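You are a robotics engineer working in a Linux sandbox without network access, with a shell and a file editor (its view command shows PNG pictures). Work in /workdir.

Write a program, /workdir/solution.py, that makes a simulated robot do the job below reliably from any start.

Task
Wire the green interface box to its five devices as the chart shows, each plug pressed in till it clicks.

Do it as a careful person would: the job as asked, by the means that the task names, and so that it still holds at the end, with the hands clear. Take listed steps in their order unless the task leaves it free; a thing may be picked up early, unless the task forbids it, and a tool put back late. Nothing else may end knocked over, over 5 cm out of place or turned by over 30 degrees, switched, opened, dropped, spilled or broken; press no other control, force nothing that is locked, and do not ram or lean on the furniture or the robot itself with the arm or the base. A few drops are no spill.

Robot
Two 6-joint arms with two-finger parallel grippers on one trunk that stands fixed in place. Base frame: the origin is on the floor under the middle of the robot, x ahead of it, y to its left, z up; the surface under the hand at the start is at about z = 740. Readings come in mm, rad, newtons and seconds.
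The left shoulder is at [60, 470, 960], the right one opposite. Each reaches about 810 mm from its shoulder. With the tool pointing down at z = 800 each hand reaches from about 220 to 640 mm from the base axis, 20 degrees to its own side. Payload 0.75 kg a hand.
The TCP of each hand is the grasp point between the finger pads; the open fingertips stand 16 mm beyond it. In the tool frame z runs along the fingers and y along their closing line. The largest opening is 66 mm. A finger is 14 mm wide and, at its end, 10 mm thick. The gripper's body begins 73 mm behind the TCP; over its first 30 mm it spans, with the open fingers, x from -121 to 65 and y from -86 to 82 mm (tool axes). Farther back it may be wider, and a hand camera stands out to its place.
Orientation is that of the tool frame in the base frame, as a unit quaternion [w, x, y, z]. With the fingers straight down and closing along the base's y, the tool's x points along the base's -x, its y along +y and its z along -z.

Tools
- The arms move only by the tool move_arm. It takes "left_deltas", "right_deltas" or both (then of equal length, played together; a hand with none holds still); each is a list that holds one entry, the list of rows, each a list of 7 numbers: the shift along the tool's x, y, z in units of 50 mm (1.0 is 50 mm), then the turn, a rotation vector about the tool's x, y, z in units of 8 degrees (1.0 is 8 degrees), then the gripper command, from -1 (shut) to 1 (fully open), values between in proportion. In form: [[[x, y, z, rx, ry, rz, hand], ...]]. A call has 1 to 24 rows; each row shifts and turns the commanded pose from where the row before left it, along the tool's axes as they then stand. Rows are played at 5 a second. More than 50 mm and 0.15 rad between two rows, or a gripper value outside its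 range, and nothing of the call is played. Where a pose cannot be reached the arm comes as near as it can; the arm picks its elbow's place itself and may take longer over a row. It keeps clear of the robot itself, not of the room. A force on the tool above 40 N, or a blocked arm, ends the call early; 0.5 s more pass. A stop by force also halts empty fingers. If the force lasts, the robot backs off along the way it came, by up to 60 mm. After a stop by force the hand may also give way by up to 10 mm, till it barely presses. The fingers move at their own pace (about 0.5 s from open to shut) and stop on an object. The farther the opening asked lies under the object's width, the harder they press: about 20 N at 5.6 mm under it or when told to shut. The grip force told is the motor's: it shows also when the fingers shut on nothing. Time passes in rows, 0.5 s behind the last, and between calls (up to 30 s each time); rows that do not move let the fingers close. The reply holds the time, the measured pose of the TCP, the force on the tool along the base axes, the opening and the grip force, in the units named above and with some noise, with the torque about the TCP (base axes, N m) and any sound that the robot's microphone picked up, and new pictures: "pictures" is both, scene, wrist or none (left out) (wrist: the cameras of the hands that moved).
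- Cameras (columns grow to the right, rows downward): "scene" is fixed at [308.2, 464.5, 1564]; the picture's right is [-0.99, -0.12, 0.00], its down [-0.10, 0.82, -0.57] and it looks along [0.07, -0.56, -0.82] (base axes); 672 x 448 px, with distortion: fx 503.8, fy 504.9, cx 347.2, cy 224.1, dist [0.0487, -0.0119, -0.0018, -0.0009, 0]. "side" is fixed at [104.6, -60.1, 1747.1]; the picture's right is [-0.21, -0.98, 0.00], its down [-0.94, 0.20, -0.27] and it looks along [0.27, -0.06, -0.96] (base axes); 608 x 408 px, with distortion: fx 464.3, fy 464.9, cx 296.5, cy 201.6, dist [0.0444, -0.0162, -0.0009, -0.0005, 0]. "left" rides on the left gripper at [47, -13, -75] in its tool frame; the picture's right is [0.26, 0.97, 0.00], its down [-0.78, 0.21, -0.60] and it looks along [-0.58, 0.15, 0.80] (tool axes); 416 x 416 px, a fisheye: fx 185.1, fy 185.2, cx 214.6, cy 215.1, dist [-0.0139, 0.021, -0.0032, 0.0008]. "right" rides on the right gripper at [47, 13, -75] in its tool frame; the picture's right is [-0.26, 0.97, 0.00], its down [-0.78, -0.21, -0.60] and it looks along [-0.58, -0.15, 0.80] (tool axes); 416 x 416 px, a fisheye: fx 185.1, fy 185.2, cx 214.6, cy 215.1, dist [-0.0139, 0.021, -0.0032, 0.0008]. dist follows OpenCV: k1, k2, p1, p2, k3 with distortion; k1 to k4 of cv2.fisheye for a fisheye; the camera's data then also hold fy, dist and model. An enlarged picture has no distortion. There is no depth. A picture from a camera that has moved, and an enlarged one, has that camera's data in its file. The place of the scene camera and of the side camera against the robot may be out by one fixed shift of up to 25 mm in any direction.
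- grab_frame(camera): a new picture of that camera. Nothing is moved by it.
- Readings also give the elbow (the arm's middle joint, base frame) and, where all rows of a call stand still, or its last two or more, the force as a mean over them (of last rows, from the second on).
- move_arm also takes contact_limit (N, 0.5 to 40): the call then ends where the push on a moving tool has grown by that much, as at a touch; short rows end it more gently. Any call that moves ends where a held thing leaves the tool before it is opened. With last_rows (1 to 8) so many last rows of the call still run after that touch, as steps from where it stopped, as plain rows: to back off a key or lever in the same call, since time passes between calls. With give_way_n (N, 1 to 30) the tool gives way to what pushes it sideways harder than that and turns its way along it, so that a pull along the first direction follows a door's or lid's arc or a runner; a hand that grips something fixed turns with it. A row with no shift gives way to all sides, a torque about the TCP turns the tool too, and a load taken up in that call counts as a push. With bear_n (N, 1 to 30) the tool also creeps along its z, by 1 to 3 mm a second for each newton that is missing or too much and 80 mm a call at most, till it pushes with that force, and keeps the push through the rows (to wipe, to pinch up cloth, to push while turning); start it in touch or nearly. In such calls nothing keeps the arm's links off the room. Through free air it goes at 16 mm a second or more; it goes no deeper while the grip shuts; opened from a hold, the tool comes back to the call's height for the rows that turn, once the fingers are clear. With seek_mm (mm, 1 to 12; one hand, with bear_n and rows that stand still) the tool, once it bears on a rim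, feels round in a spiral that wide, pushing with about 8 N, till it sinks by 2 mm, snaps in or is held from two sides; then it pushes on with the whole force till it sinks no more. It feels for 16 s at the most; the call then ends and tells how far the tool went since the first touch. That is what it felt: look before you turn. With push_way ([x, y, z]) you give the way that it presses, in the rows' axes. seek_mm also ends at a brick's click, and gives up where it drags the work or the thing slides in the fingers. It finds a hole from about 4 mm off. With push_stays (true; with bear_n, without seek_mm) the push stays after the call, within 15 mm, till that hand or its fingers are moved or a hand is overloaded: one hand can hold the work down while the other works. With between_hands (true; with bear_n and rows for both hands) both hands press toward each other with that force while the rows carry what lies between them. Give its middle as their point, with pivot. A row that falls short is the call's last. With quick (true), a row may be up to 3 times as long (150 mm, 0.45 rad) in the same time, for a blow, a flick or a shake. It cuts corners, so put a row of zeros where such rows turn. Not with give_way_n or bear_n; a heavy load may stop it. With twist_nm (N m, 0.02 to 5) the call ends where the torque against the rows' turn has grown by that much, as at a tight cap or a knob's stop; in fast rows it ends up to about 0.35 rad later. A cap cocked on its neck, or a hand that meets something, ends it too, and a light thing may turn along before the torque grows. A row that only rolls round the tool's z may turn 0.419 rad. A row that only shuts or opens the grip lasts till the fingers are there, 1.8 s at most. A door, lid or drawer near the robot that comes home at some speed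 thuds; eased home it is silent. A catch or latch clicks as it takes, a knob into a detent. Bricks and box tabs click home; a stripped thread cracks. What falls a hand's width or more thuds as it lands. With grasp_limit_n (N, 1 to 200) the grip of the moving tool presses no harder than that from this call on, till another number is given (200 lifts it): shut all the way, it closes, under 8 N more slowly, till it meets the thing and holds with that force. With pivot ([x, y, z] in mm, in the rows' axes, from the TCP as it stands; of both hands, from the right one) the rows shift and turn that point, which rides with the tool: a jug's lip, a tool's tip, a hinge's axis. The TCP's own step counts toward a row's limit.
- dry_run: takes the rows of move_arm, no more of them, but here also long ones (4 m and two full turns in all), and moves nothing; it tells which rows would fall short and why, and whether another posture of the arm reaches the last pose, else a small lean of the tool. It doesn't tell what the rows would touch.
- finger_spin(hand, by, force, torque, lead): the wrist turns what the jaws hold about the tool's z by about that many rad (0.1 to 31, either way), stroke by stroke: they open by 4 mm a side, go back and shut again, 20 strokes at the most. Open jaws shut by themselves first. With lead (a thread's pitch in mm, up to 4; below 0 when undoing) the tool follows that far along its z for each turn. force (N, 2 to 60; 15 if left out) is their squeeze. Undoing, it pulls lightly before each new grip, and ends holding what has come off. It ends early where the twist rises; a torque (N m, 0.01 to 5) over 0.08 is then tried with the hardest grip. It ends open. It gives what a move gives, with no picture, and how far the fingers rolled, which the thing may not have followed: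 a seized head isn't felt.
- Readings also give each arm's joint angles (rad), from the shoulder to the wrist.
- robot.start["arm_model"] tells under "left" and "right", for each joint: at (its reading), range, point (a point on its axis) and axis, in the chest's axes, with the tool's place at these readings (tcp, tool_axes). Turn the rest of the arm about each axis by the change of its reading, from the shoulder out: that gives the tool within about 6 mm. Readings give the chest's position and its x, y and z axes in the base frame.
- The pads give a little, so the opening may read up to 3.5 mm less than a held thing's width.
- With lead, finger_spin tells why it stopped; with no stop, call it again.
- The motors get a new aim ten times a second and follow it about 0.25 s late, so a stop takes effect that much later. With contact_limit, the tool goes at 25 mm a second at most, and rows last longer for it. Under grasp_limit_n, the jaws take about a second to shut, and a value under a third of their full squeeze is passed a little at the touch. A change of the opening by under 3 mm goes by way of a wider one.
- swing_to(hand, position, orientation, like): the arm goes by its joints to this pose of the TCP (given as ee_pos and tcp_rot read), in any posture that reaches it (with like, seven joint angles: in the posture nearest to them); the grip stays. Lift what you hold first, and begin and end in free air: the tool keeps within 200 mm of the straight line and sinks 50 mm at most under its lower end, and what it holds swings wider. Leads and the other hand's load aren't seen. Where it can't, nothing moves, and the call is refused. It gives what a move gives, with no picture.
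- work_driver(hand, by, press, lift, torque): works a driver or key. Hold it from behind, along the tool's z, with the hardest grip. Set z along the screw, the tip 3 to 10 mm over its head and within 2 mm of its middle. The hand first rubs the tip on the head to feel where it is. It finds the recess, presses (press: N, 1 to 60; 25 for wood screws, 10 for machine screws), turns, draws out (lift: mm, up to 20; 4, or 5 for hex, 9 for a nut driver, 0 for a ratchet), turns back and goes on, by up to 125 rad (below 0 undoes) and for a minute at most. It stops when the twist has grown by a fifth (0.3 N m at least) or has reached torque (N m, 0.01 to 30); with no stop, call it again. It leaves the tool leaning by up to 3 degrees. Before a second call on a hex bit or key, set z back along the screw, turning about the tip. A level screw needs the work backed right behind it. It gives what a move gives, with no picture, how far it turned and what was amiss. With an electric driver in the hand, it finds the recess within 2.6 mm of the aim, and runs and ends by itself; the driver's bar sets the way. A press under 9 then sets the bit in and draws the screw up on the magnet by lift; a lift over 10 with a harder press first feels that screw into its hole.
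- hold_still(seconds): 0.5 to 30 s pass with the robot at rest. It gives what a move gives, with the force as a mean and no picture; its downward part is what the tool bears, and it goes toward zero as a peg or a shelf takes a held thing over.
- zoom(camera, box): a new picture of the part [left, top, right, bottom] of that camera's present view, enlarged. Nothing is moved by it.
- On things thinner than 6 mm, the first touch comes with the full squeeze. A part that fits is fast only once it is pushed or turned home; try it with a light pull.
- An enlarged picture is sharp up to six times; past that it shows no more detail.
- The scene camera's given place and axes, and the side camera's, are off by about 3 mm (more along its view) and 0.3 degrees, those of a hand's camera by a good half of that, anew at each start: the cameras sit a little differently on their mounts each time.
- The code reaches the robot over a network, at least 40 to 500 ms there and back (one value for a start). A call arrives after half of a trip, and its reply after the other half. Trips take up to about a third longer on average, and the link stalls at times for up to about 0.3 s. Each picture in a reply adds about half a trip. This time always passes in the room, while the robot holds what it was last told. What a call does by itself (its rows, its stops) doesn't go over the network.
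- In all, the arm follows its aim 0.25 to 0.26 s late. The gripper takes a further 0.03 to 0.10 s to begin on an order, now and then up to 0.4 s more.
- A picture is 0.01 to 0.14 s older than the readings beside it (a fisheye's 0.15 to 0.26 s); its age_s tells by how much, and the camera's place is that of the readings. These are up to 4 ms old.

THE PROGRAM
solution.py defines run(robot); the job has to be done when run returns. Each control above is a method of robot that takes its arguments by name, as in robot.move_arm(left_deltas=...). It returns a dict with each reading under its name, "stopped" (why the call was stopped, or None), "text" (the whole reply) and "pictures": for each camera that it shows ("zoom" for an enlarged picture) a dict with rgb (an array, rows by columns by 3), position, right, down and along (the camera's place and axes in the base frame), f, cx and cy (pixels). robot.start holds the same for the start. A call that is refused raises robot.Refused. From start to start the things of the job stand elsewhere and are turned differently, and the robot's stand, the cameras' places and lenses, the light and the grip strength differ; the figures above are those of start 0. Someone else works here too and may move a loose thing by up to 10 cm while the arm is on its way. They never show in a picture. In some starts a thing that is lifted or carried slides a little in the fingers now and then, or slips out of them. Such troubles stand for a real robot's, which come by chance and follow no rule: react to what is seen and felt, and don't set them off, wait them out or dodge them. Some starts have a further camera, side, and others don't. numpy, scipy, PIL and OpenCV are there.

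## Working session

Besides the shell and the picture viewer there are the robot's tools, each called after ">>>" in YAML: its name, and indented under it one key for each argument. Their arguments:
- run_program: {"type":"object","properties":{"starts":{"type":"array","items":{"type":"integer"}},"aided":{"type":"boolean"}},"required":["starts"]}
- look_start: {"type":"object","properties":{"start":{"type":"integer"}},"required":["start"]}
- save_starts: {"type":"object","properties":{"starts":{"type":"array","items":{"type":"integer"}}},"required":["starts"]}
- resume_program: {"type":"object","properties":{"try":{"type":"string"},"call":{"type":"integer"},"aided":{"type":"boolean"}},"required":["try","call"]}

Start 0 reads:
clock: 0.0
left_ee_pos: [288.7, 0.7, 1040.8]
left_tcp_rot: [-0.006, 0.004, 1.0, 0.011]
left_contact_force: [0.0, -1.0, 0.8]
left_moment: [0.02, 0.0, -0.02]
left_gripper_width: 65.9
left_finger_force: 0.0
left_joint angles: [1.117, 0.717, 0.0, 0.538, 0.002, 1.913, 1.11]
left_elbow: [166.8, 249.6, 1148.6]
right_ee_pos: [415.5, -396.8, 1063.5]
right_tcp_rot: [-0.01, -0.001, 1.0, -0.002]
right_contact_force: [0.3, 0.0, 1.0]
right_moment: [0.02, -0.05, -0.04]
right_gripper_width: 66.0
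right_finger_force: 0.1
right_joint angles: [0.204, 0.026, 0.0, 1.531, -0.002, 1.607, 0.202]
right_elbow: [123.7, -456.2, 1256.9]
chest position: [-0.1, -0.1, 960.2]
chest axes: [[1.0, 0.0, 0.0], [0.0, 1.0, 0.0], [0.0, 0.0, 1.0]]
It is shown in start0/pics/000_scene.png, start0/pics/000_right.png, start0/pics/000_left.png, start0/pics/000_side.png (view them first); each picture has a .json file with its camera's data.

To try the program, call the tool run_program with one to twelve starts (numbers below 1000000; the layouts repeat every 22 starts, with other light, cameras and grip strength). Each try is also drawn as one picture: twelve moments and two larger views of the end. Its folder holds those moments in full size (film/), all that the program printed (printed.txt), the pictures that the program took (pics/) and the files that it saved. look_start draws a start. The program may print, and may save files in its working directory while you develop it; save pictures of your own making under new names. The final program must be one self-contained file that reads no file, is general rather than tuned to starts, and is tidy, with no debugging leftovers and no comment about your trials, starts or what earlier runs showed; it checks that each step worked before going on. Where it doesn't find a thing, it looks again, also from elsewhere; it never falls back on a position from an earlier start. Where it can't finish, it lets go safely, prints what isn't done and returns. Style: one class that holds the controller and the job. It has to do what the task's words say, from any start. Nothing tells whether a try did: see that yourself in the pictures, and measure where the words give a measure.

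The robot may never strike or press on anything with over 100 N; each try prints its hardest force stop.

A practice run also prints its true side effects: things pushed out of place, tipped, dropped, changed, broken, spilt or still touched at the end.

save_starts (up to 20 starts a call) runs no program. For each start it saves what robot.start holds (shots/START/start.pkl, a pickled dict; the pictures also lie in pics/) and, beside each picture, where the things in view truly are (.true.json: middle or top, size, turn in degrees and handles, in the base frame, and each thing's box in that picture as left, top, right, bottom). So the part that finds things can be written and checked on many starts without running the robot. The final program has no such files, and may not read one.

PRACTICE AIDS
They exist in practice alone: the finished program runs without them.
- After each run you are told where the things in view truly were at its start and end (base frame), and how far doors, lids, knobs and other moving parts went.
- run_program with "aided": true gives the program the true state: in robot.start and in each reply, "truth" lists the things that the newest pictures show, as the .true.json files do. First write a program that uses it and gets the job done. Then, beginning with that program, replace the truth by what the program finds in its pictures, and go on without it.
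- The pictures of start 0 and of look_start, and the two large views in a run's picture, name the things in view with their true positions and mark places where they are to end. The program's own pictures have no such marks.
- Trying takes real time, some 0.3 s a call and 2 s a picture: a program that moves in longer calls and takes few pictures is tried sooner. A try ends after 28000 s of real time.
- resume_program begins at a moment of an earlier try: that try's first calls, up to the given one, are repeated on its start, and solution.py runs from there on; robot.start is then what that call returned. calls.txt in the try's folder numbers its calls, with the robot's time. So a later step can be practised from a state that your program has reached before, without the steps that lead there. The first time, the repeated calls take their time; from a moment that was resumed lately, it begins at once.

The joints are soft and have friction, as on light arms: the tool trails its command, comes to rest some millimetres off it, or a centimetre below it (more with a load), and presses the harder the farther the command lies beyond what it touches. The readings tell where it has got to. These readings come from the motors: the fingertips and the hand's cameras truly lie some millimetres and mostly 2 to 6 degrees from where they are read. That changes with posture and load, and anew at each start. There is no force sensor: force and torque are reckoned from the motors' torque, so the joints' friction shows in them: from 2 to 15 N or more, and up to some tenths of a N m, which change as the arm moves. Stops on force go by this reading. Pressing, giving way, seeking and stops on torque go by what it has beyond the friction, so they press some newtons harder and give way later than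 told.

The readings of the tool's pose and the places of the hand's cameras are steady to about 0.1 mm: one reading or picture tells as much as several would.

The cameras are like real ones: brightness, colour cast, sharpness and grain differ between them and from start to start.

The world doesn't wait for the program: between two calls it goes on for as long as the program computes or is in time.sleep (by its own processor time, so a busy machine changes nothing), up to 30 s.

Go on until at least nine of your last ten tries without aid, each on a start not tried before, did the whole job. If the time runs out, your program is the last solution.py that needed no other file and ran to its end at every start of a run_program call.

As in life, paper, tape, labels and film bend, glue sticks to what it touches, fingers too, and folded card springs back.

```bash
cd /workdir; ls -laR . | head -50; cat start0/pics/*.json; nproc; free -g; python3 -V; pip list 2>/dev/null
```

```text
.:
total 16
drwxr-xr-x  4 agent agent 4096 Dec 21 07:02 .
drwxr-xr-x 22 root  root  4096 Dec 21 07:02 ..
drwxr-xr-x  2 agent agent 4096 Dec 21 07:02 pics
drwxr-xr-x  3 agent agent 4096 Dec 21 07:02 start0

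./pics:
total 8
drwxr-xr-x 2 agent agent 4096 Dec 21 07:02 .
drwxr-xr-x 4 agent agent 4096 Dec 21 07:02 ..

./start0:
total 12
drwxr-xr-x 3 agent agent 4096 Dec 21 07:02 .
drwxr-xr-x 4 agent agent 4096 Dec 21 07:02 ..
drwxr-xr-x 2 agent agent 4096 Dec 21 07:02 pics

./start0/pics:
total 1220
drwxr-xr-x 2 agent agent   4096 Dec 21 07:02 .
drwxr-xr-x 3 agent agent   4096 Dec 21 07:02 ..
-rw-r--r-- 1 agent agent    271 Jan  1  1970 000_left.json
-rw-r--r-- 1 agent agent 248309 Jan  1  1970 000_left.png
-rw-r--r-- 1 agent agent    273 Jan  1  1970 000_right.json
-rw-r--r-- 1 agent agent 217708 Jan  1  1970 000_right.png
-rw-r--r-- 1 agent agent    276 Jan  1  1970 000_scene.json
-rw-r--r-- 1 agent agent 408417 Jan  1  1970 000_scene.png
-rw-r--r-- 1 agent agent    276 Jan  1  1970 000_side.json
-rw-r--r-- 1 agent agent 340985 Jan  1  1970 000_side.png
{"position": [242.5, -13.5, 1116.4], "right": [-0.2499, 0.9679, 0.0247], "down": [0.7842, 0.1874, 0.5915], "along": [0.568, 0.1673, -0.8059], "f": 185.1, "cx": 214.6, "cy": 215.1, "fy": 185.2, "dist": [-0.0139, 0.021, -0.0032, 0.0008], "model": "fisheye", "age_s": 0.191}{"position": [370.3, -382.9, 1139.0], "right": [0.2546, 0.967, -0.0107], "down": [0.7881, -0.201, 0.5819], "along": [0.5605, -0.1566, -0.8132], "f": 185.1, "cx": 214.6, "cy": 215.1, "fy": 185.2, "dist": [-0.0139, 0.021, -0.0032, 0.0008], "model": "fisheye", "age_s": 0.163}{"position": [308.2, 464.5, 1564.0], "right": [-0.9925, -0.1226, 0.0], "down": [-0.1009, 0.8171, -0.5676], "along": [0.0696, -0.5633, -0.8233], "f": 503.8, "cx": 347.2, "cy": 224.1, "fy": 504.9, "dist": [0.0487, -0.0119, -0.0018, -0.0009, 0], "model": "radial", "age_s": 0.09}{"position": [104.6, -60.1, 1747.1], "right": [-0.2052, -0.9787, 0.0], "down": [-0.942, 0.1975, -0.2712], "along": [0.2655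, -0.0556, -0.9625], "f": 464.3, "cx": 296.5, "cy": 201.6, "fy": 464.9, "dist": [0.0444, -0.0162, -0.0009, -0.0005, 0], "model": "radial", "age_s": 0.109}2
               total        used        free      shared  buff/cache   available
Mem:               3           0           3           0           0           3
Swap:              0           0           0
Python 3.13.15
```

View /workdir/start0/pics/000_scene.png

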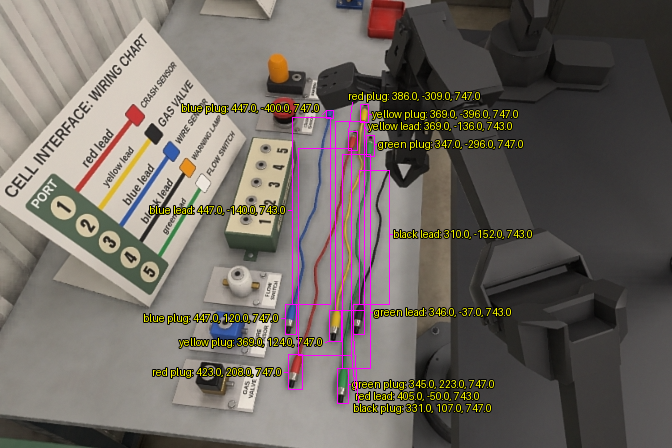

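View /workdir/start0/pics/000_side.png

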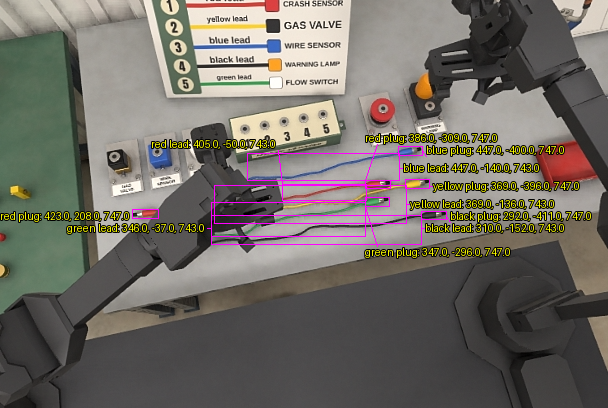

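View /workdir/start0/pics/000_left.png

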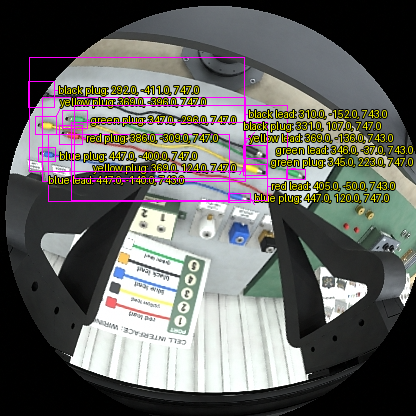

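View /workdir/start0/pics/000_right.png

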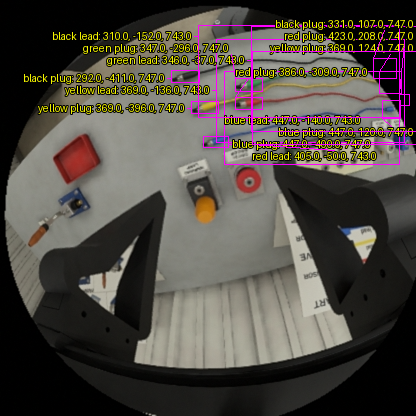

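>>> save_starts:
  starts: [0,1,2,3,4,5,6,7,8,9,10,11]

```text
shots/0: start.pkl, pics/000_scene.true.json, pics/000_right.true.json, pics/000_left.true.json, pics/000_side.true.json
shots/1: start.pkl, pics/000_scene.true.json, pics/000_right.true.json, pics/000_left.true.json, pics/000_side.true.json
shots/2: start.pkl, pics/000_scene.true.json, pics/000_right.true.json, pics/000_left.true.json, pics/000_side.true.json
shots/3: start.pkl, pics/000_scene.true.json, pics/000_right.true.json, pics/000_left.true.json, pics/000_side.true.json
shots/4: start.pkl, pics/000_scene.true.json, pics/000_right.true.json, pics/000_left.true.json, pics/000_side.true.json
shots/5: start.pkl, pics/000_scene.true.json, pics/000_right.true.json, pics/000_left.true.json, pics/000_side.true.json
shots/6: start.pkl, pics/000_scene.true.json, pics/000_right.true.json, pics/000_left.true.json, pics/000_side.true.json
shots/7: start.pkl, pics/000_scene.true.json, pics/000_right.true.json, pics/000_left.true.json, pics/000_side.true.json
shots/8: start.pkl, pics/000_scene.true.json, pics/000_right.true.json, pics/000_left.true.json, pics/000_side.true.json
shots/9: start.pkl, pics/000_scene.true.json, pics/000_right.true.json, pics/000_left.true.json, pics/000_side.true.json
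shots/10: start.pkl, pics/000_scene.true.json, pics/000_right.true.json, pics/000_left.true.json, pics/000_side.true.json
shots/11: start.pkl, pics/000_scene.true.json, pics/000_right.true.json, pics/000_left.true.json, pics/000_side.true.json
```

>>> look_start:
  start: 1

```text
clock: 0.0
left_ee_pos: [355.6, 219.7, 1019.2]
left_tcp_rot: [-0.009, 0.001, 1.0, 0.006]
left_contact_force: [0.3, 0.5, 0.5]
left_moment: [0.04, 0.01, 0.02]
left_gripper_width: 66.0
left_finger_force: 0.1
left_joint angles: [0.702, 0.113, 0.0, 1.566, 0.002, 1.484, 0.698]
left_elbow: [132.6, 410.8, 1248.9]
right_ee_pos: [327.5, -130.8, 1033.0]
right_tcp_rot: [-0.008, -0.003, 1.0, -0.008]
right_contact_force: [-0.3, 0.0, 0.0]
right_moment: [-0.01, -0.01, 0.0]
right_gripper_width: 66.0
right_finger_force: 0.0
right_joint angles: [0.902, 0.267, 0.0, 1.307, 0.002, 1.59, 0.897]
right_elbow: [143.6, -364.4, 1237.0]
chest position: [0.1, -0.2, 960.0]
chest axes: [[1.0, 0.0, 0.0], [0.0, 1.0, 0.0], [0.0, 0.0, 1.0]]
pictures: runs/002_start1/pics/000_scene.png, runs/002_start1/pics/000_right.png, runs/002_start1/pics/000_left.png, runs/002_start1/pics/000_side.png
```

>>> save_starts:
  starts: [12,13,14,15,16,17,18,19,20,21,22,23,24,25]

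```text
shots/12: start.pkl, pics/000_scene.true.json, pics/000_right.true.json, pics/000_left.true.json, pics/000_side.true.json
shots/13: start.pkl, pics/000_scene.true.json, pics/000_right.true.json, pics/000_left.true.json, pics/000_side.true.json
shots/14: start.pkl, pics/000_scene.true.json, pics/000_right.true.json, pics/000_left.true.json, pics/000_side.true.json
shots/15: start.pkl, pics/000_scene.true.json, pics/000_right.true.json, pics/000_left.true.json, pics/000_side.true.json
shots/16: start.pkl, pics/000_scene.true.json, pics/000_right.true.json, pics/000_left.true.json, pics/000_side.true.json
shots/17: start.pkl, pics/000_scene.true.json, pics/000_right.true.json, pics/000_left.true.json, pics/000_side.true.json
shots/18: start.pkl, pics/000_scene.true.json, pics/000_right.true.json, pics/000_left.true.json, pics/000_side.true.json
shots/19: start.pkl, pics/000_scene.true.json, pics/000_right.true.json, pics/000_left.true.json, pics/000_side.true.json
shots/20: start.pkl, pics/000_scene.true.json, pics/000_right.true.json, pics/000_left.true.json, pics/000_side.true.json
shots/21: start.pkl, pics/000_scene.true.json, pics/000_right.true.json, pics/000_left.true.json, pics/000_side.true.json
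shots/22: start.pkl, pics/000_scene.true.json, pics/000_right.true.json, pics/000_left.true.json, pics/000_side.true.json
shots/23: start.pkl, pics/000_scene.true.json, pics/000_right.true.json, pics/000_left.true.json, pics/000_side.true.json
shots/24: start.pkl, pics/000_scene.true.json, pics/000_right.true.json, pics/000_left.true.json, pics/000_side.true.json
shots/25: start.pkl, pics/000_scene.true.json, pics/000_right.true.json, pics/000_left.true.json, pics/000_side.true.json
```

```bash
cd /workdir; mkdir -p dev out; cat > dev/mont.py <<'E'
import cv2,numpy as np,sys
def mont(ims,cols,out,scale=1,labels=None):
    ims=[cv2.imread(i) if isinstance(i,str) else i for i in ims]
    ims=[cv2.resize(i,None,fx=scale,fy=scale,interpolation=cv2.INTER_CUBIC if scale>1 else cv2.INTER_AREA) if scale!=1 else i.copy() for i in ims]
    h=max(i.shape[0] for i in ims);w=max(i.shape[1] for i in ims)
    rows=(len(ims)+cols-1)//cols
    M=np.zeros((rows*h,cols*w,3),np.uint8)
    for k,i in enumerate(ims):
        if labels: cv2.putText(i,str(labels[k]),(4,16),0,0.55,(255,0,255),2)
        M[k//cols*h:k//cols*h+i.shape[0],k%cols*w:k%cols*w+i.shape[1]]=i
    cv2.imwrite(out,M)
if __name__=='__main__':
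    import os
    mont(sys.argv[4:],int(sys.argv[2]),sys.argv[1],float(sys.argv[3]),[os.path.basename(s)[:-4] for s in sys.argv[4:]])
E
python3 -c "
import sys;sys.path.insert(0,'dev')
from mont import mont
for k in range(4):
    s=list(range(k*6,k*6+6))
    mont([f'shots/{i}/pics/000_scene.png' for i in s],3,f'out/sc{k}.png',1,s)
"; ls shots/*/pics/000_side.png
```

```text
shots/0/pics/000_side.png
shots/1/pics/000_side.png
shots/10/pics/000_side.png
shots/11/pics/000_side.png
shots/12/pics/000_side.png
shots/13/pics/000_side.png
shots/14/pics/000_side.png
shots/15/pics/000_side.png
shots/16/pics/000_side.png
shots/17/pics/000_side.png
shots/18/pics/000_side.png
shots/19/pics/000_side.png
shots/2/pics/000_side.png
shots/20/pics/000_side.png
shots/21/pics/000_side.png
shots/22/pics/000_side.png
shots/23/pics/000_side.png
shots/24/pics/000_side.png
shots/25/pics/000_side.png
shots/3/pics/000_side.png
shots/4/pics/000_side.png
shots/5/pics/000_side.png
shots/6/pics/000_side.png
shots/7/pics/000_side.png
shots/8/pics/000_side.png
shots/9/pics/000_side.png
```

View /workdir/out/sc0.png

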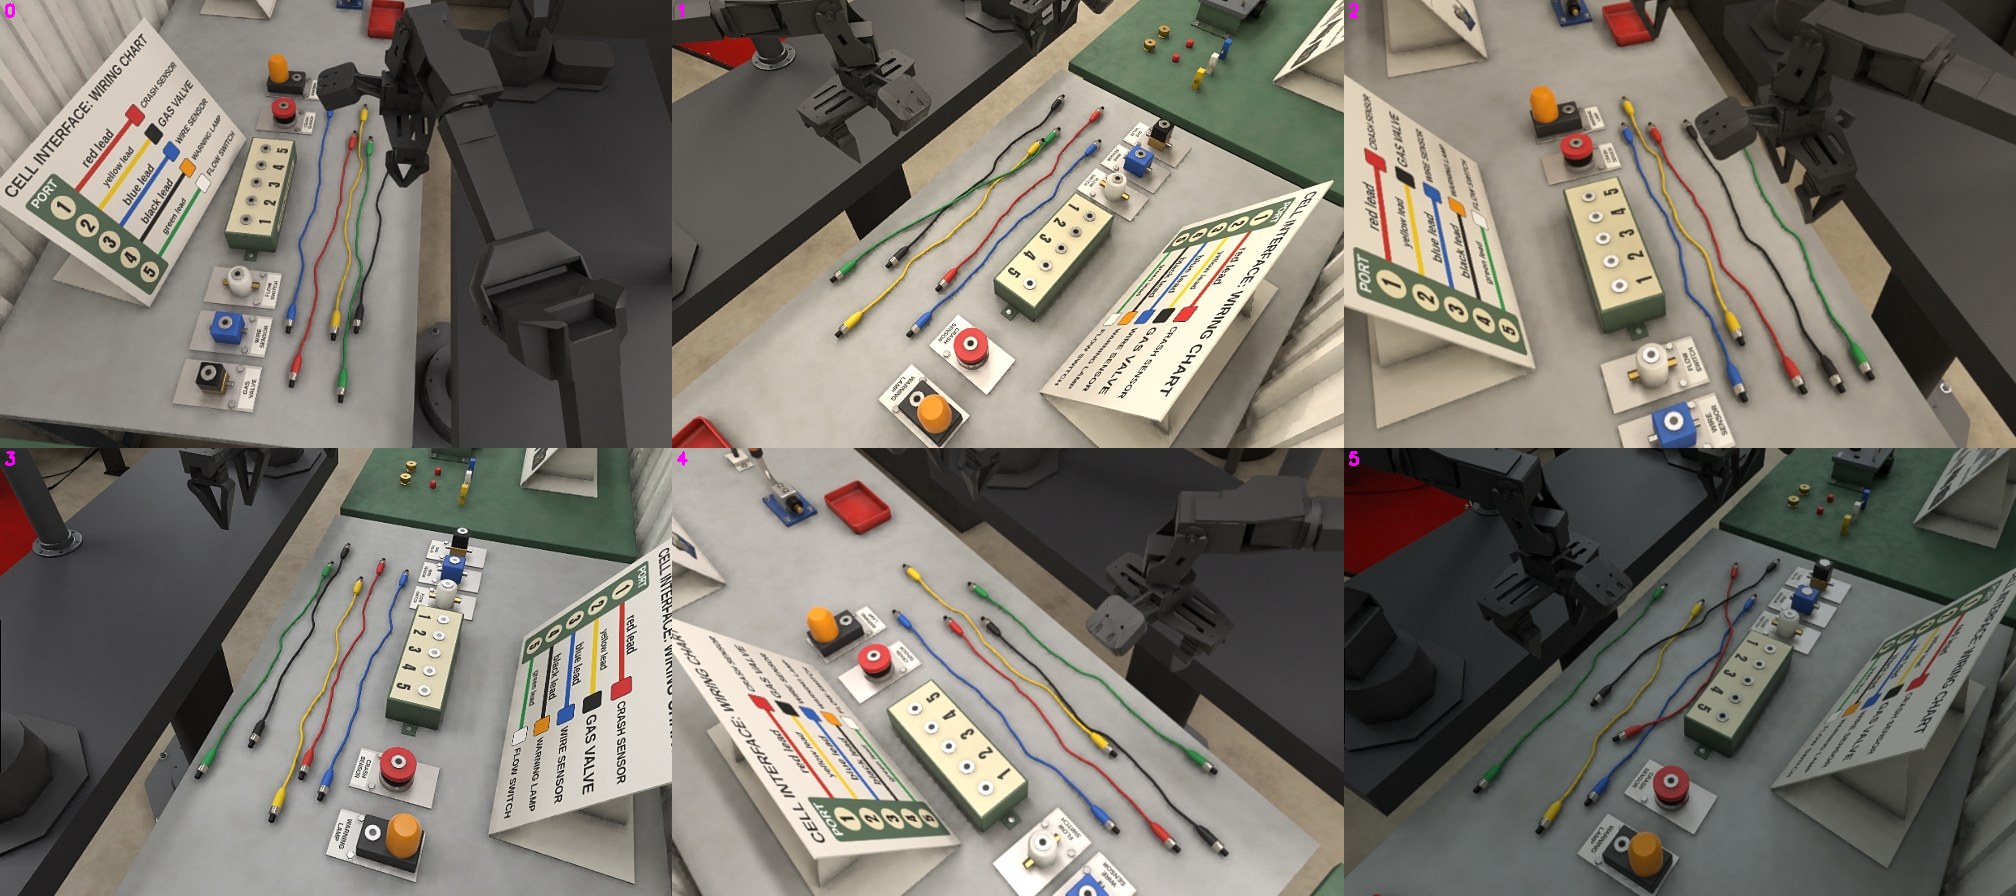

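View /workdir/out/sc1.png

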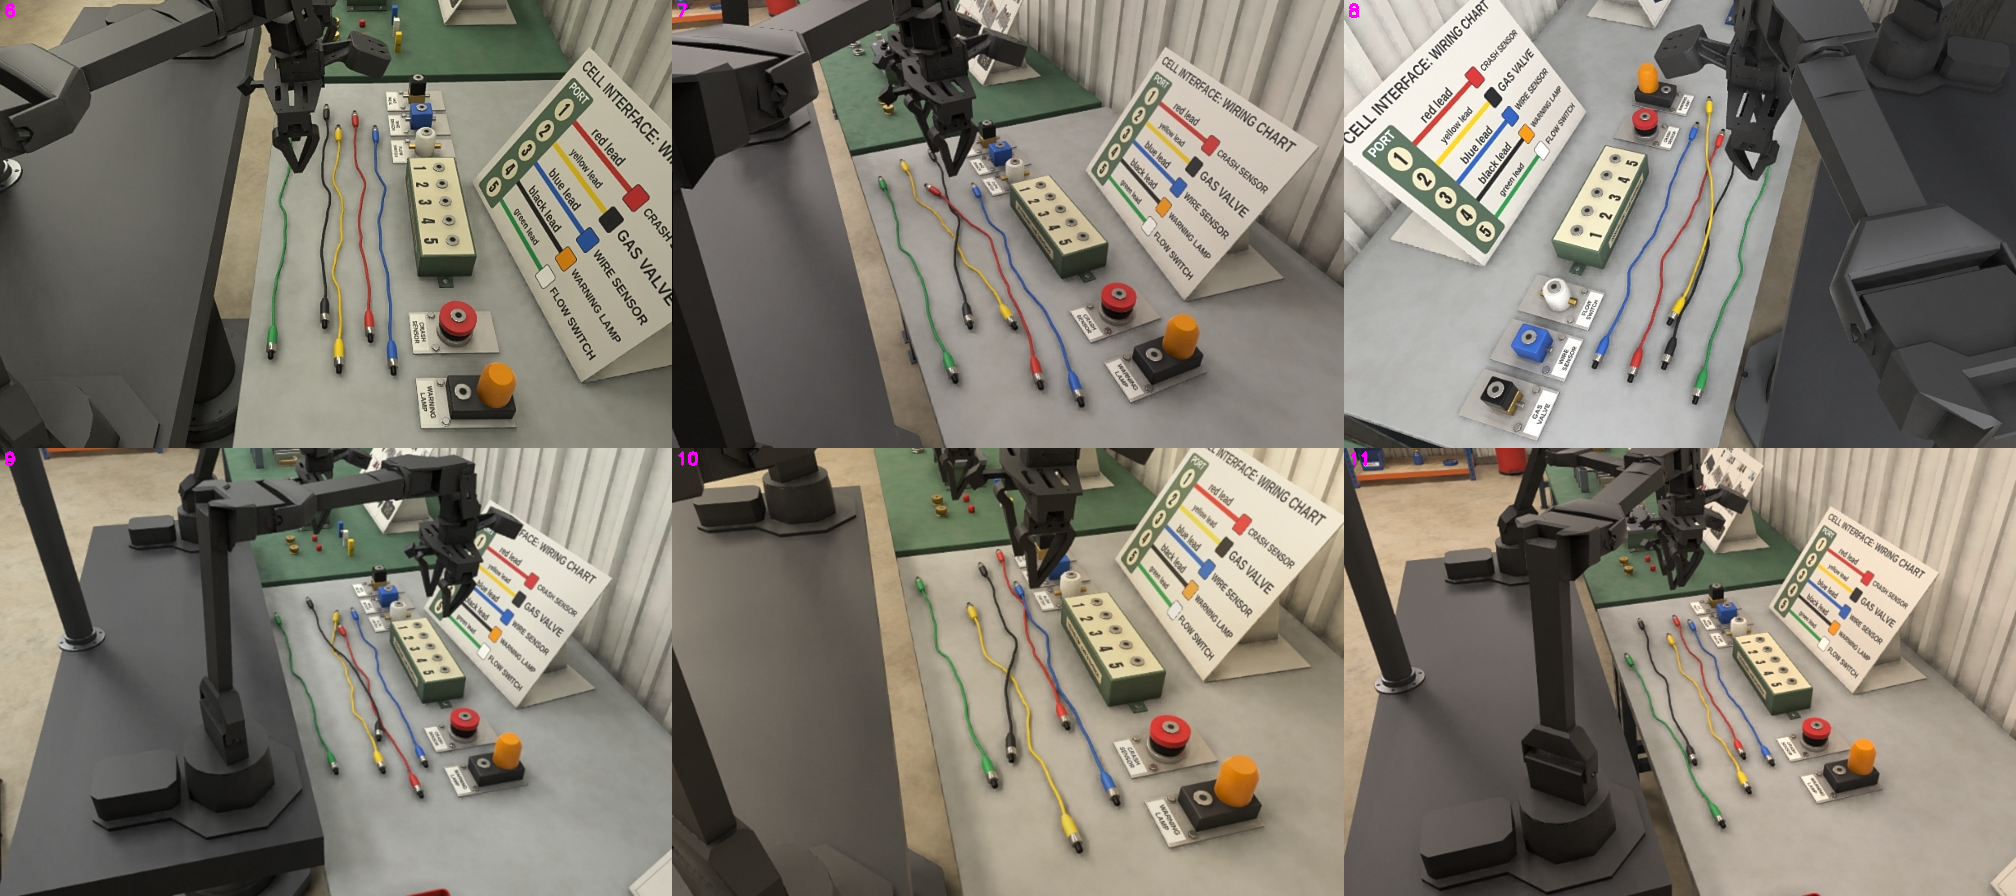

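View /workdir/out/sc2.png

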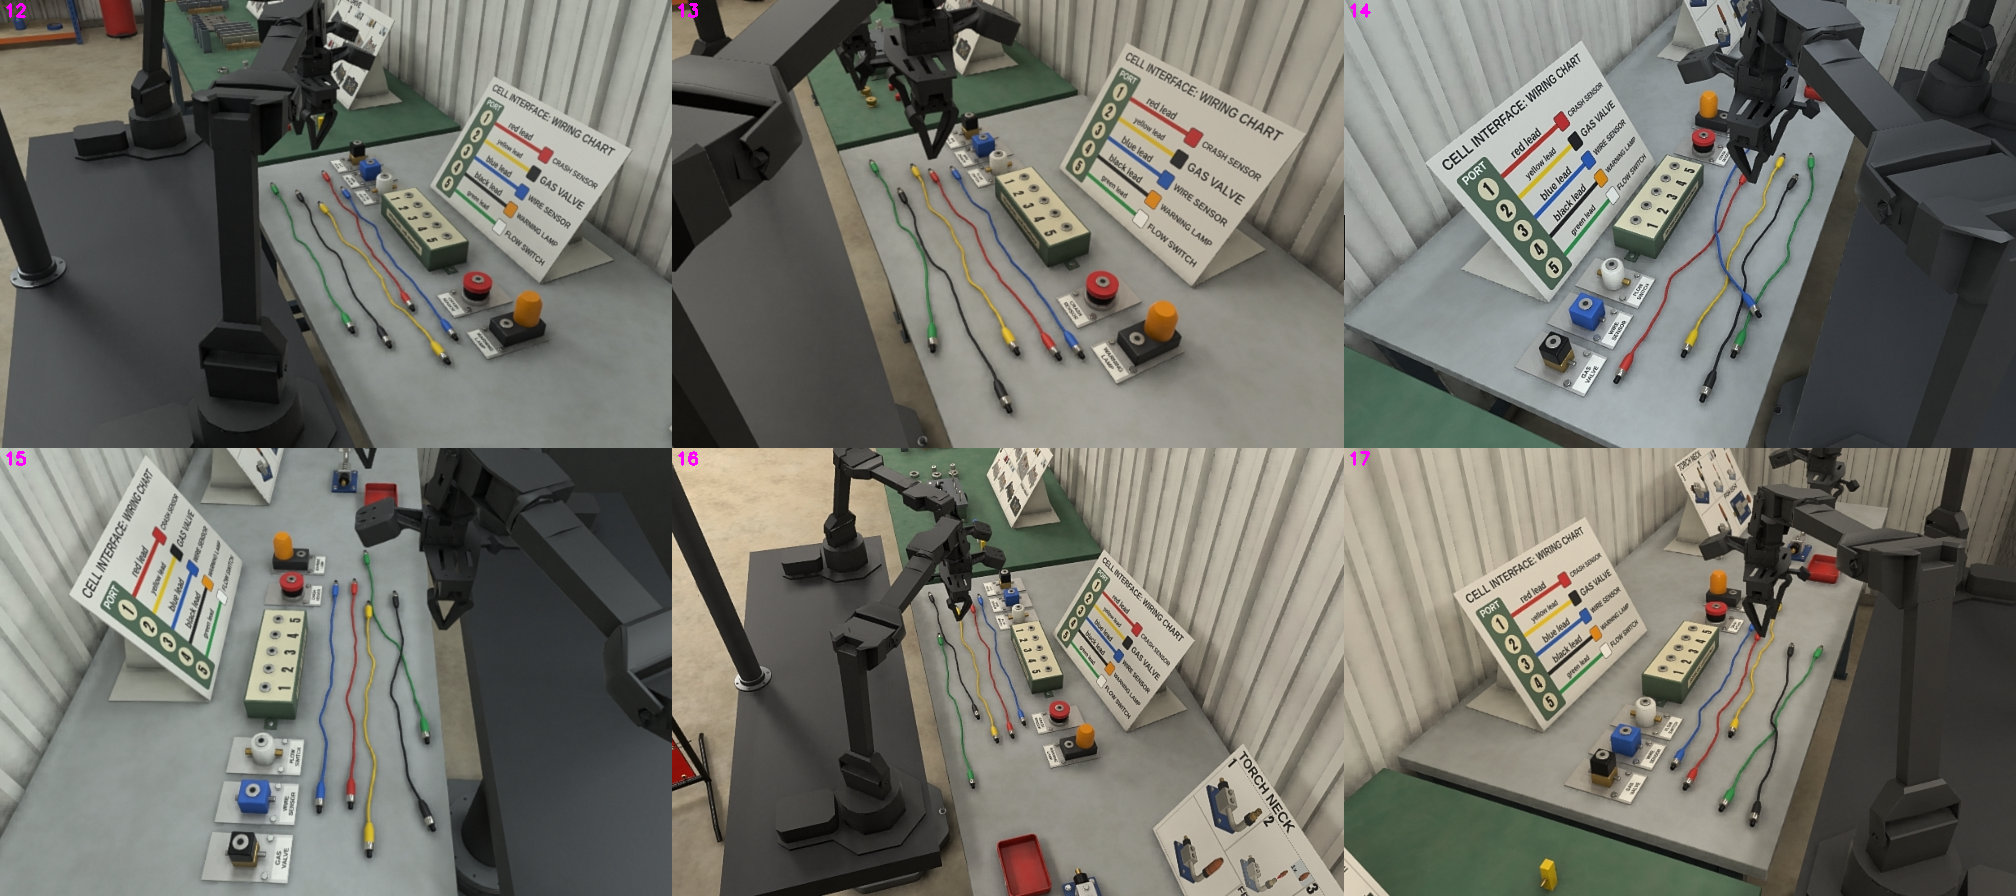

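View /workdir/out/sc3.png

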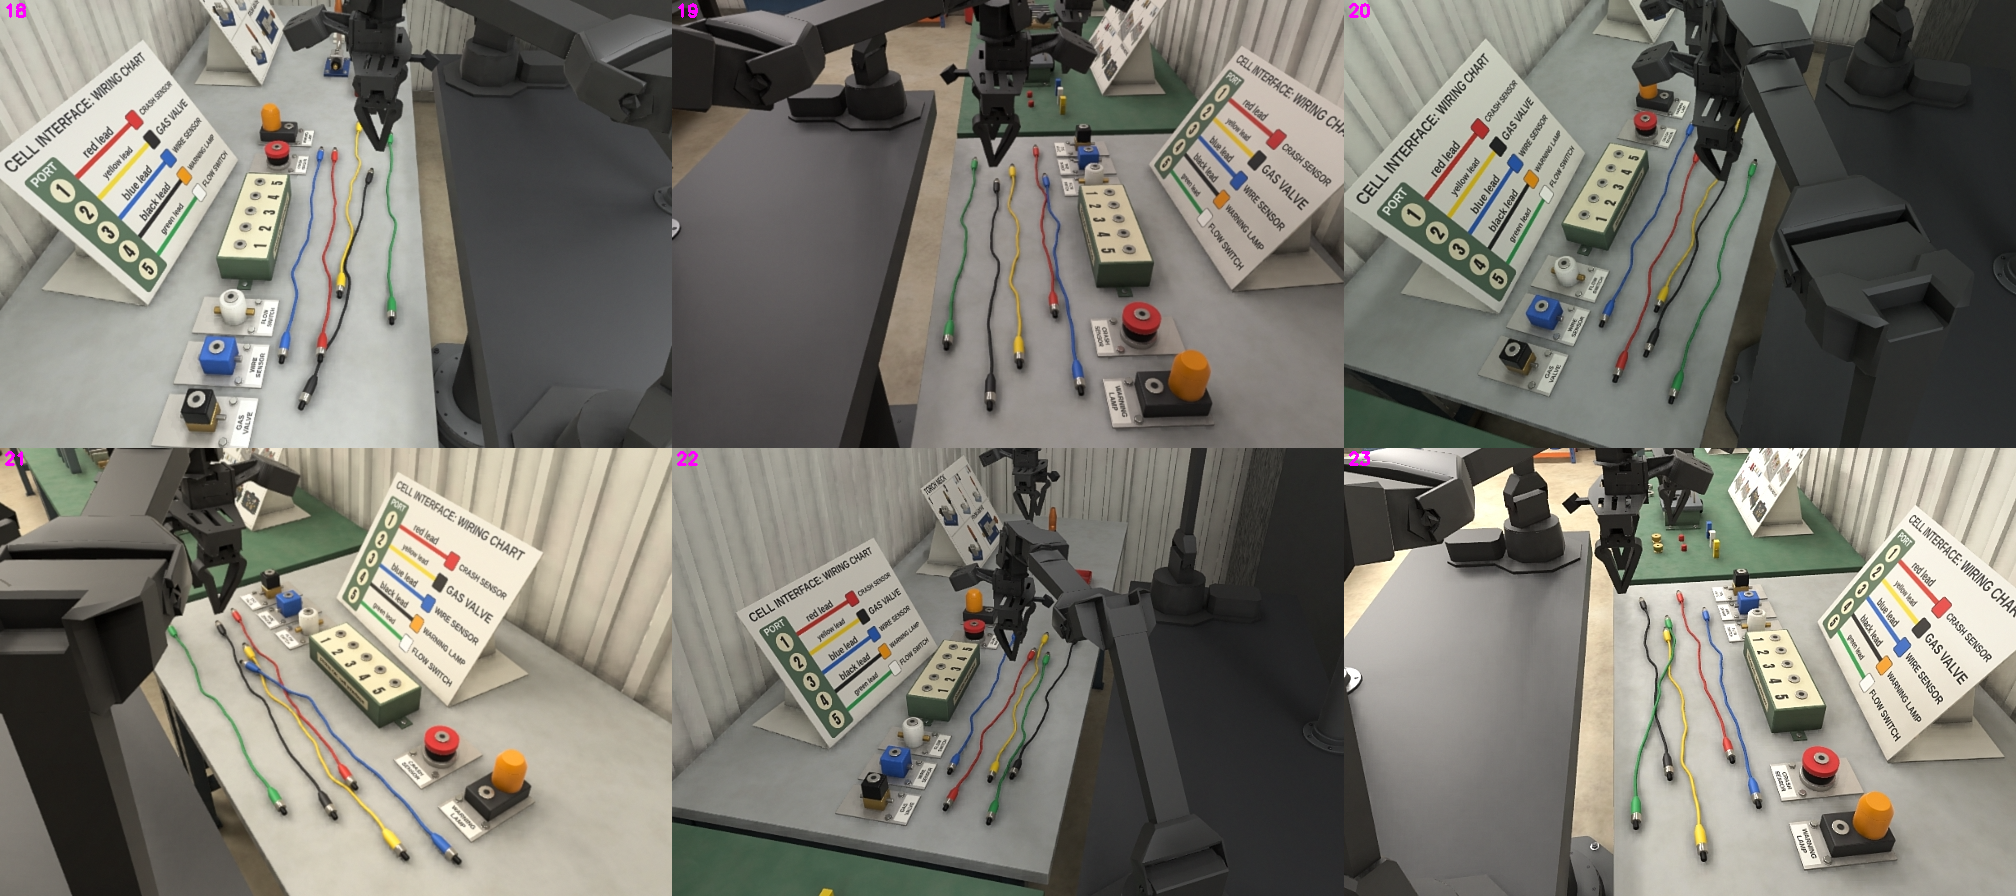

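```bash
cd /workdir; python3 -c "
import sys;sys.path.insert(0,'dev')
from mont import mont
s=list(range(12))
mont([f'shots/{i}/pics/000_side.png' for i in s],4,f'out/sd.png',0.8,s)
mont([f'shots/{i}/pics/000_{c}.png' for i in [1,2,3] for c in ['left','right']],3,f'out/h.png',1.5)
"; python3 - <<'E'
import json,pickle,numpy as np
for s in range(26):
    d=pickle.load(open(f'/workdir/shots/{s}/start.pkl','rb'))
    th={}
    for c in ['scene','side','left','right']:
        for t in json.load(open(f'/workdir/shots/{s}/pics/000_{c}.true.json'))['things']:
            if 'lead' not in t['name']: th[(t['name'],tuple(t['centre']))]=t
    print(s,d['left_ee_pos'],d['right_ee_pos'],d['chest position'], d['arm_model']['left']['point'][0], d['pictures']['left']['f'],d['pictures']['left']['rgb'].shape)
    print('    ',' '.join(f"{k[0][:3]}({k[1][0]:.0f},{k[1][1]:.0f},{k[1][2]:.0f})" for k in sorted(th)))
E
```

```text
0 [288.7, 0.7, 1040.8] [415.5, -396.8, 1063.5] [-0.1, -0.1, 960.2] [60.0, 470.0, -48.1] 185.1 (416, 416, 3)
     bla(292,-411,747) bla(331,107,747) blu(447,-400,747) blu(447,120,747) gre(345,223,747) gre(347,-296,747) red(386,-309,747) red(423,208,747) yel(369,-396,747) yel(369,124,747)
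1 [355.6, 219.7, 1019.2] [327.5, -130.8, 1033.0] [0.1, -0.2, 960.0] [60.0, 470.0, -48.0] 185.1 (416, 416, 3)
     bla(300,360,747) bla(316,-158,747) blu(441,-225,747) blu(442,294,747) gre(262,-239,747) gre(353,268,747) red(392,383,747) red(418,-135,747) yel(345,220,747) yel(349,-299,747)
2 [351.5, 26.1, 969.3] [412.8, -350.2, 993.6] [-0.1, 0.1, 960.1] [60.0, 470.0, -48.1] 185.1 (416, 416, 3)
     bla(326,149,747) bla(335,-370,747) blu(447,-400,747) blu(447,120,747) gre(261,-372,747) gre(281,147,747) red(373,135,747) red(399,-383,747) wir(794,-193,873) yel(419,46,747) yel(424,-473,747)
3 [326.0, 138.0, 1060.0] [266.0, -114.2, 1075.6] [-0.1, -0.0, 959.9] [60.0, 470.0, -48.0] 185.1 (416, 416, 3)
     bla(300,271,747) bla(308,-248,747) blu(445,-302,747) blu(448,217,747) gre(255,-322,747) gre(283,196,747) red(391,241,747) red(405,-278,747) yel(361,164,747) yel(388,-355,747)
4 [330.3, 127.0, 996.6] [352.5, -224.3, 1064.5] [0.0, 0.0, 960.0] [60.0, 470.0, -48.1] 185.1 (416, 416, 3)
     bla(334,-204,747) bla(347,315,747) blu(440,194,747) blu(448,-325,747) gre(259,228,747) gre(296,-290,747) red(385,-251,747) red(394,268,747) wir(719,-127,873) yel(354,106,747) yel(365,-412,747)
5 [349.6, 48.1, 1017.1] [333.5, -358.9, 1012.4] [-0.1, -0.1, 960.1] [60.0, 470.0, -48.1] 185.1 (416, 416, 3)
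     bla(281,-259,747) bla(379,247,747) blu(393,-412,747) blu(393,108,747) gre(211,36,747) gre(235,-482,747) red(314,184,747) red(370,-300,747) wir(739,-70,873) yel(308,34,747) yel(359,-482,747)
6 [341.1, 91.2, 1034.7] [320.3, -149.1, 1020.9] [-0.3, -0.0, 959.8] [60.0, 470.0, -48.1] 185.1 (416, 416, 3)
     bla(343,298,747) bla(347,-221,747) blu(447,-300,747) blu(447,220,747) gre(269,-271,747) gre(269,248,747) red(405,273,747) red(416,-246,747) yel(369,-296,747) yel(369,224,747)
7 [340.0, 95.2, 993.0] [316.6, -156.7, 1037.1] [0.1, -0.1, 960.1] [60.0, 470.0, -48.0] 185.1 (416, 416, 3)
     bla(322,-170,747) bla(404,340,747) blu(418,-357,747) blu(450,160,747) gre(269,-254,747) gre(272,265,747) red(366,199,747) red(379,-312,747) yel(332,318,747) yel(381,-199,747)
8 [268.4, 109.4, 1077.9] [320.4, -148.8, 1022.0] [0.1, -0.1, 960.0] [60.0, 470.0, -48.0] 185.1 (416, 416, 3)
     bla(340,254,747) bla(345,-265,747) blu(443,284,747) blu(446,-235,747) gre(271,-229,747) gre(279,290,747) red(384,287,747) red(386,-231,747) yel(352,182,747) yel(437,-324,747)
9 [288.4, 7.7, 1050.8] [423.7, -348.5, 1043.3] [0.0, 0.1, 960.0] [60.0, 470.0, -48.0] 185.1 (416, 416, 3)
     bla(298,199,748) bla(339,-315,748) blu(397,-400,747) blu(397,120,747) gre(208,138,747) gre(236,-380,747) red(350,54,748) red(365,-466,748) wir(696,-88,873) yel(319,-397,747) yel(350,118,747)
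10 [324.5, 138.8, 1001.2] [351.4, -226.5, 1053.0] [0.0, 0.1, 960.0] [60.0, 470.0, -48.0] 185.1 (416, 416, 3)
     bla(333,-200,747) bla(399,310,747) blu(442,-304,747) blu(452,215,747) gre(264,281,747) gre(295,-237,747) red(424,-159,747) red(448,360,747) yel(346,159,747) yel(371,-357,747)
11 [349.3, 43.5, 968.9] [309.8, -171.0, 1080.3] [-0.0, -0.1, 959.8] [60.0, 470.0, -48.1] 185.1 (416, 416, 3)
     bla(304,-275,747) bla(323,243,747) blu(441,-318,747) blu(447,201,747) gre(258,85,747) gre(302,-432,747) red(397,-285,747) red(414,234,747) wir(782,33,873) yel(374,-372,747) yel(376,147,747)
12 [332.1, 121.4, 1046.9] [265.4, -115.4, 1077.0] [0.1, -0.2, 960.0] [60.0, 470.0, -48.1] 185.1 (416, 416, 3)
     bla(335,-293,747) bla(344,226,747) blu(451,-319,747) blu(454,200,747) gre(288,-236,747) gre(297,283,747) red(416,-222,747) red(437,296,747) yel(379,155,747) yel(409,-364,747)
13 [270.8, 103.3, 1059.2] [304.5, -180.6, 1093.3] [0.0, 0.1, 959.8] [60.0, 470.0, -48.0] 185.1 (416, 416, 3)
     bla(318,-348,747) bla(318,172,747) blu(449,201,747) blu(455,-318,747) gre(259,-207,747) gre(289,307,747) red(402,213,747) red(421,-306,747) yel(368,-269,747) yel(370,250,747)
14 [319.3, 153.5, 1049.2] [318.7, -152.2, 1025.9] [0.1, 0.1, 959.9] [60.0, 470.0, -48.0] 185.1 (416, 416, 3)
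     bla(312,340,747) bla(320,-176,747) blu(296,175,753) blu(444,-292,747) gre(293,252,747) gre(301,-262,747) red(423,-151,747) red(445,365,747) yel(365,-236,747) yel(367,284,747)
15 [281.8, 64.9, 1060.0] [385.1, -288.4, 1086.1] [-0.0, -0.0, 959.9] [60.0, 470.0, -48.1] 185.1 (416, 416, 3)
     bla(267,217,747) bla(309,-295,747) blu(441,194,747) blu(448,-325,747) gre(261,57,747) gre(379,-444,747) red(391,185,747) red(404,-334,747) yel(359,261,747) yel(370,-258,747)
16 [337.7, 103.8, 1004.2] [315.1, -160.8, 1095.1] [-0.1, -0.2, 960.1] [60.0, 470.0, -48.0] 185.1 (416, 416, 3)
     bla(298,340,747) bla(336,-178,747) blu(449,290,747) blu(450,-229,747) gre(282,-386,747) gre(292,133,747) red(411,-263,747) red(416,256,747) yel(366,252,747) yel(368,-268,747)
17 [325.9, 137.4, 1006.0] [306.5, -176.8, 1063.7] [0.1, -0.1, 959.9] [60.0, 470.0, -48.0] 185.1 (416, 416, 3)
     bla(276,325,747) bla(336,-188,747) blu(444,252,747) blu(449,-267,747) gre(275,-203,747) gre(329,314,747) red(404,290,747) red(425,-228,747) yel(376,131,747) yel(416,-387,747)
18 [322.6, 145.2, 1063.5] [339.3, -94.5, 970.2] [-0.0, -0.1, 960.0] [60.0, 470.0, -48.1] 185.1 (416, 416, 3)
     bla(336,-167,747) bla(410,346,748) blu(453,-243,747) blu(455,276,747) gre(290,196,747) gre(292,-323,747) red(397,275,753) red(420,-243,747) wir(760,-14,873) yel(369,-372,747) yel(378,148,747)
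19 [479.3, 349.5, 992.3] [343.0, -80.8, 1024.7] [-0.2, -0.1, 960.0] [60.0, 470.0, -48.0] 185.1 (416, 416, 3)
     bla(325,-247,747) bla(334,272,747) blu(442,290,747) blu(445,-229,747) gre(262,-147,747) gre(283,372,747) red(424,-91,747) red(429,428,747) yel(366,-183,747) yel(370,336,747) yel(519,664,764)
20 [272.6, 98.7, 1074.0] [374.8, -182.8, 995.8] [-0.1, 0.1, 959.8] [60.0, 470.0, -48.0] 185.1 (416, 416, 3)
     bla(322,-270,747) bla(353,249,747) blu(447,-300,747) blu(447,220,747) gre(275,-210,747) gre(290,309,747) red(388,303,747) red(406,-216,747) yel(336,-353,747) yel(364,165,747)
21 [268.2, 111.0, 1058.6] [261.8, -124.3, 1081.9] [0.0, -0.1, 959.9] [60.0, 470.0, -48.0] 185.1 (416, 416, 3)
     bla(341,-243,747) bla(389,275,747) blu(385,122,748) blu(439,-392,747) gre(282,-196,747) gre(300,323,747) red(395,-214,747) red(436,303,747) yel(385,-350,747) yel(403,168,747)
22 [351.2, 26.7, 968.3] [401.4, -362.8, 1077.3] [0.1, 0.1, 960.0] [60.0, 470.0, -48.1] 185.1 (416, 416, 3)
     bla(292,-411,747) bla(331,107,747) blu(447,-400,747) blu(447,120,747) gre(345,223,747) gre(347,-296,747) red(386,-309,747) red(423,208,747) wir(751,-99,873) yel(369,-396,747) yel(369,124,747)
23 [359.0, 213.7, 1026.5] [271.2, -98.6, 1059.2] [0.0, 0.0, 959.8] [60.0, 470.0, -48.0] 185.1 (416, 416, 3)
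     bla(300,360,747) bla(316,-158,747) blu(441,-225,747) blu(442,294,747) gre(262,-239,747) gre(353,268,747) red(392,383,747) red(418,-135,747) yel(345,220,747) yel(349,-299,747)
24 [287.6, 31.3, 1048.9] [329.8, -323.5, 1000.0] [-0.0, 0.1, 960.1] [60.0, 470.0, -48.1] 185.1 (416, 416, 3)
     bla(326,149,747) bla(335,-370,747) blu(447,-400,747) blu(447,120,747) gre(261,-372,747) gre(281,147,747) red(373,135,747) red(399,-383,747) yel(419,46,747) yel(424,-473,747)
25 [270.6, 103.0, 1076.3] [356.4, -218.6, 1031.8] [0.2, 0.1, 959.9] [60.0, 470.0, -48.1] 185.1 (416, 416, 3)
     bla(299,271,747) bla(308,-247,747) blu(445,-302,747) blu(448,217,747) gre(256,-322,747) gre(283,196,747) red(391,241,747) red(405,-278,747) yel(361,164,747) yel(388,-354,747)
```

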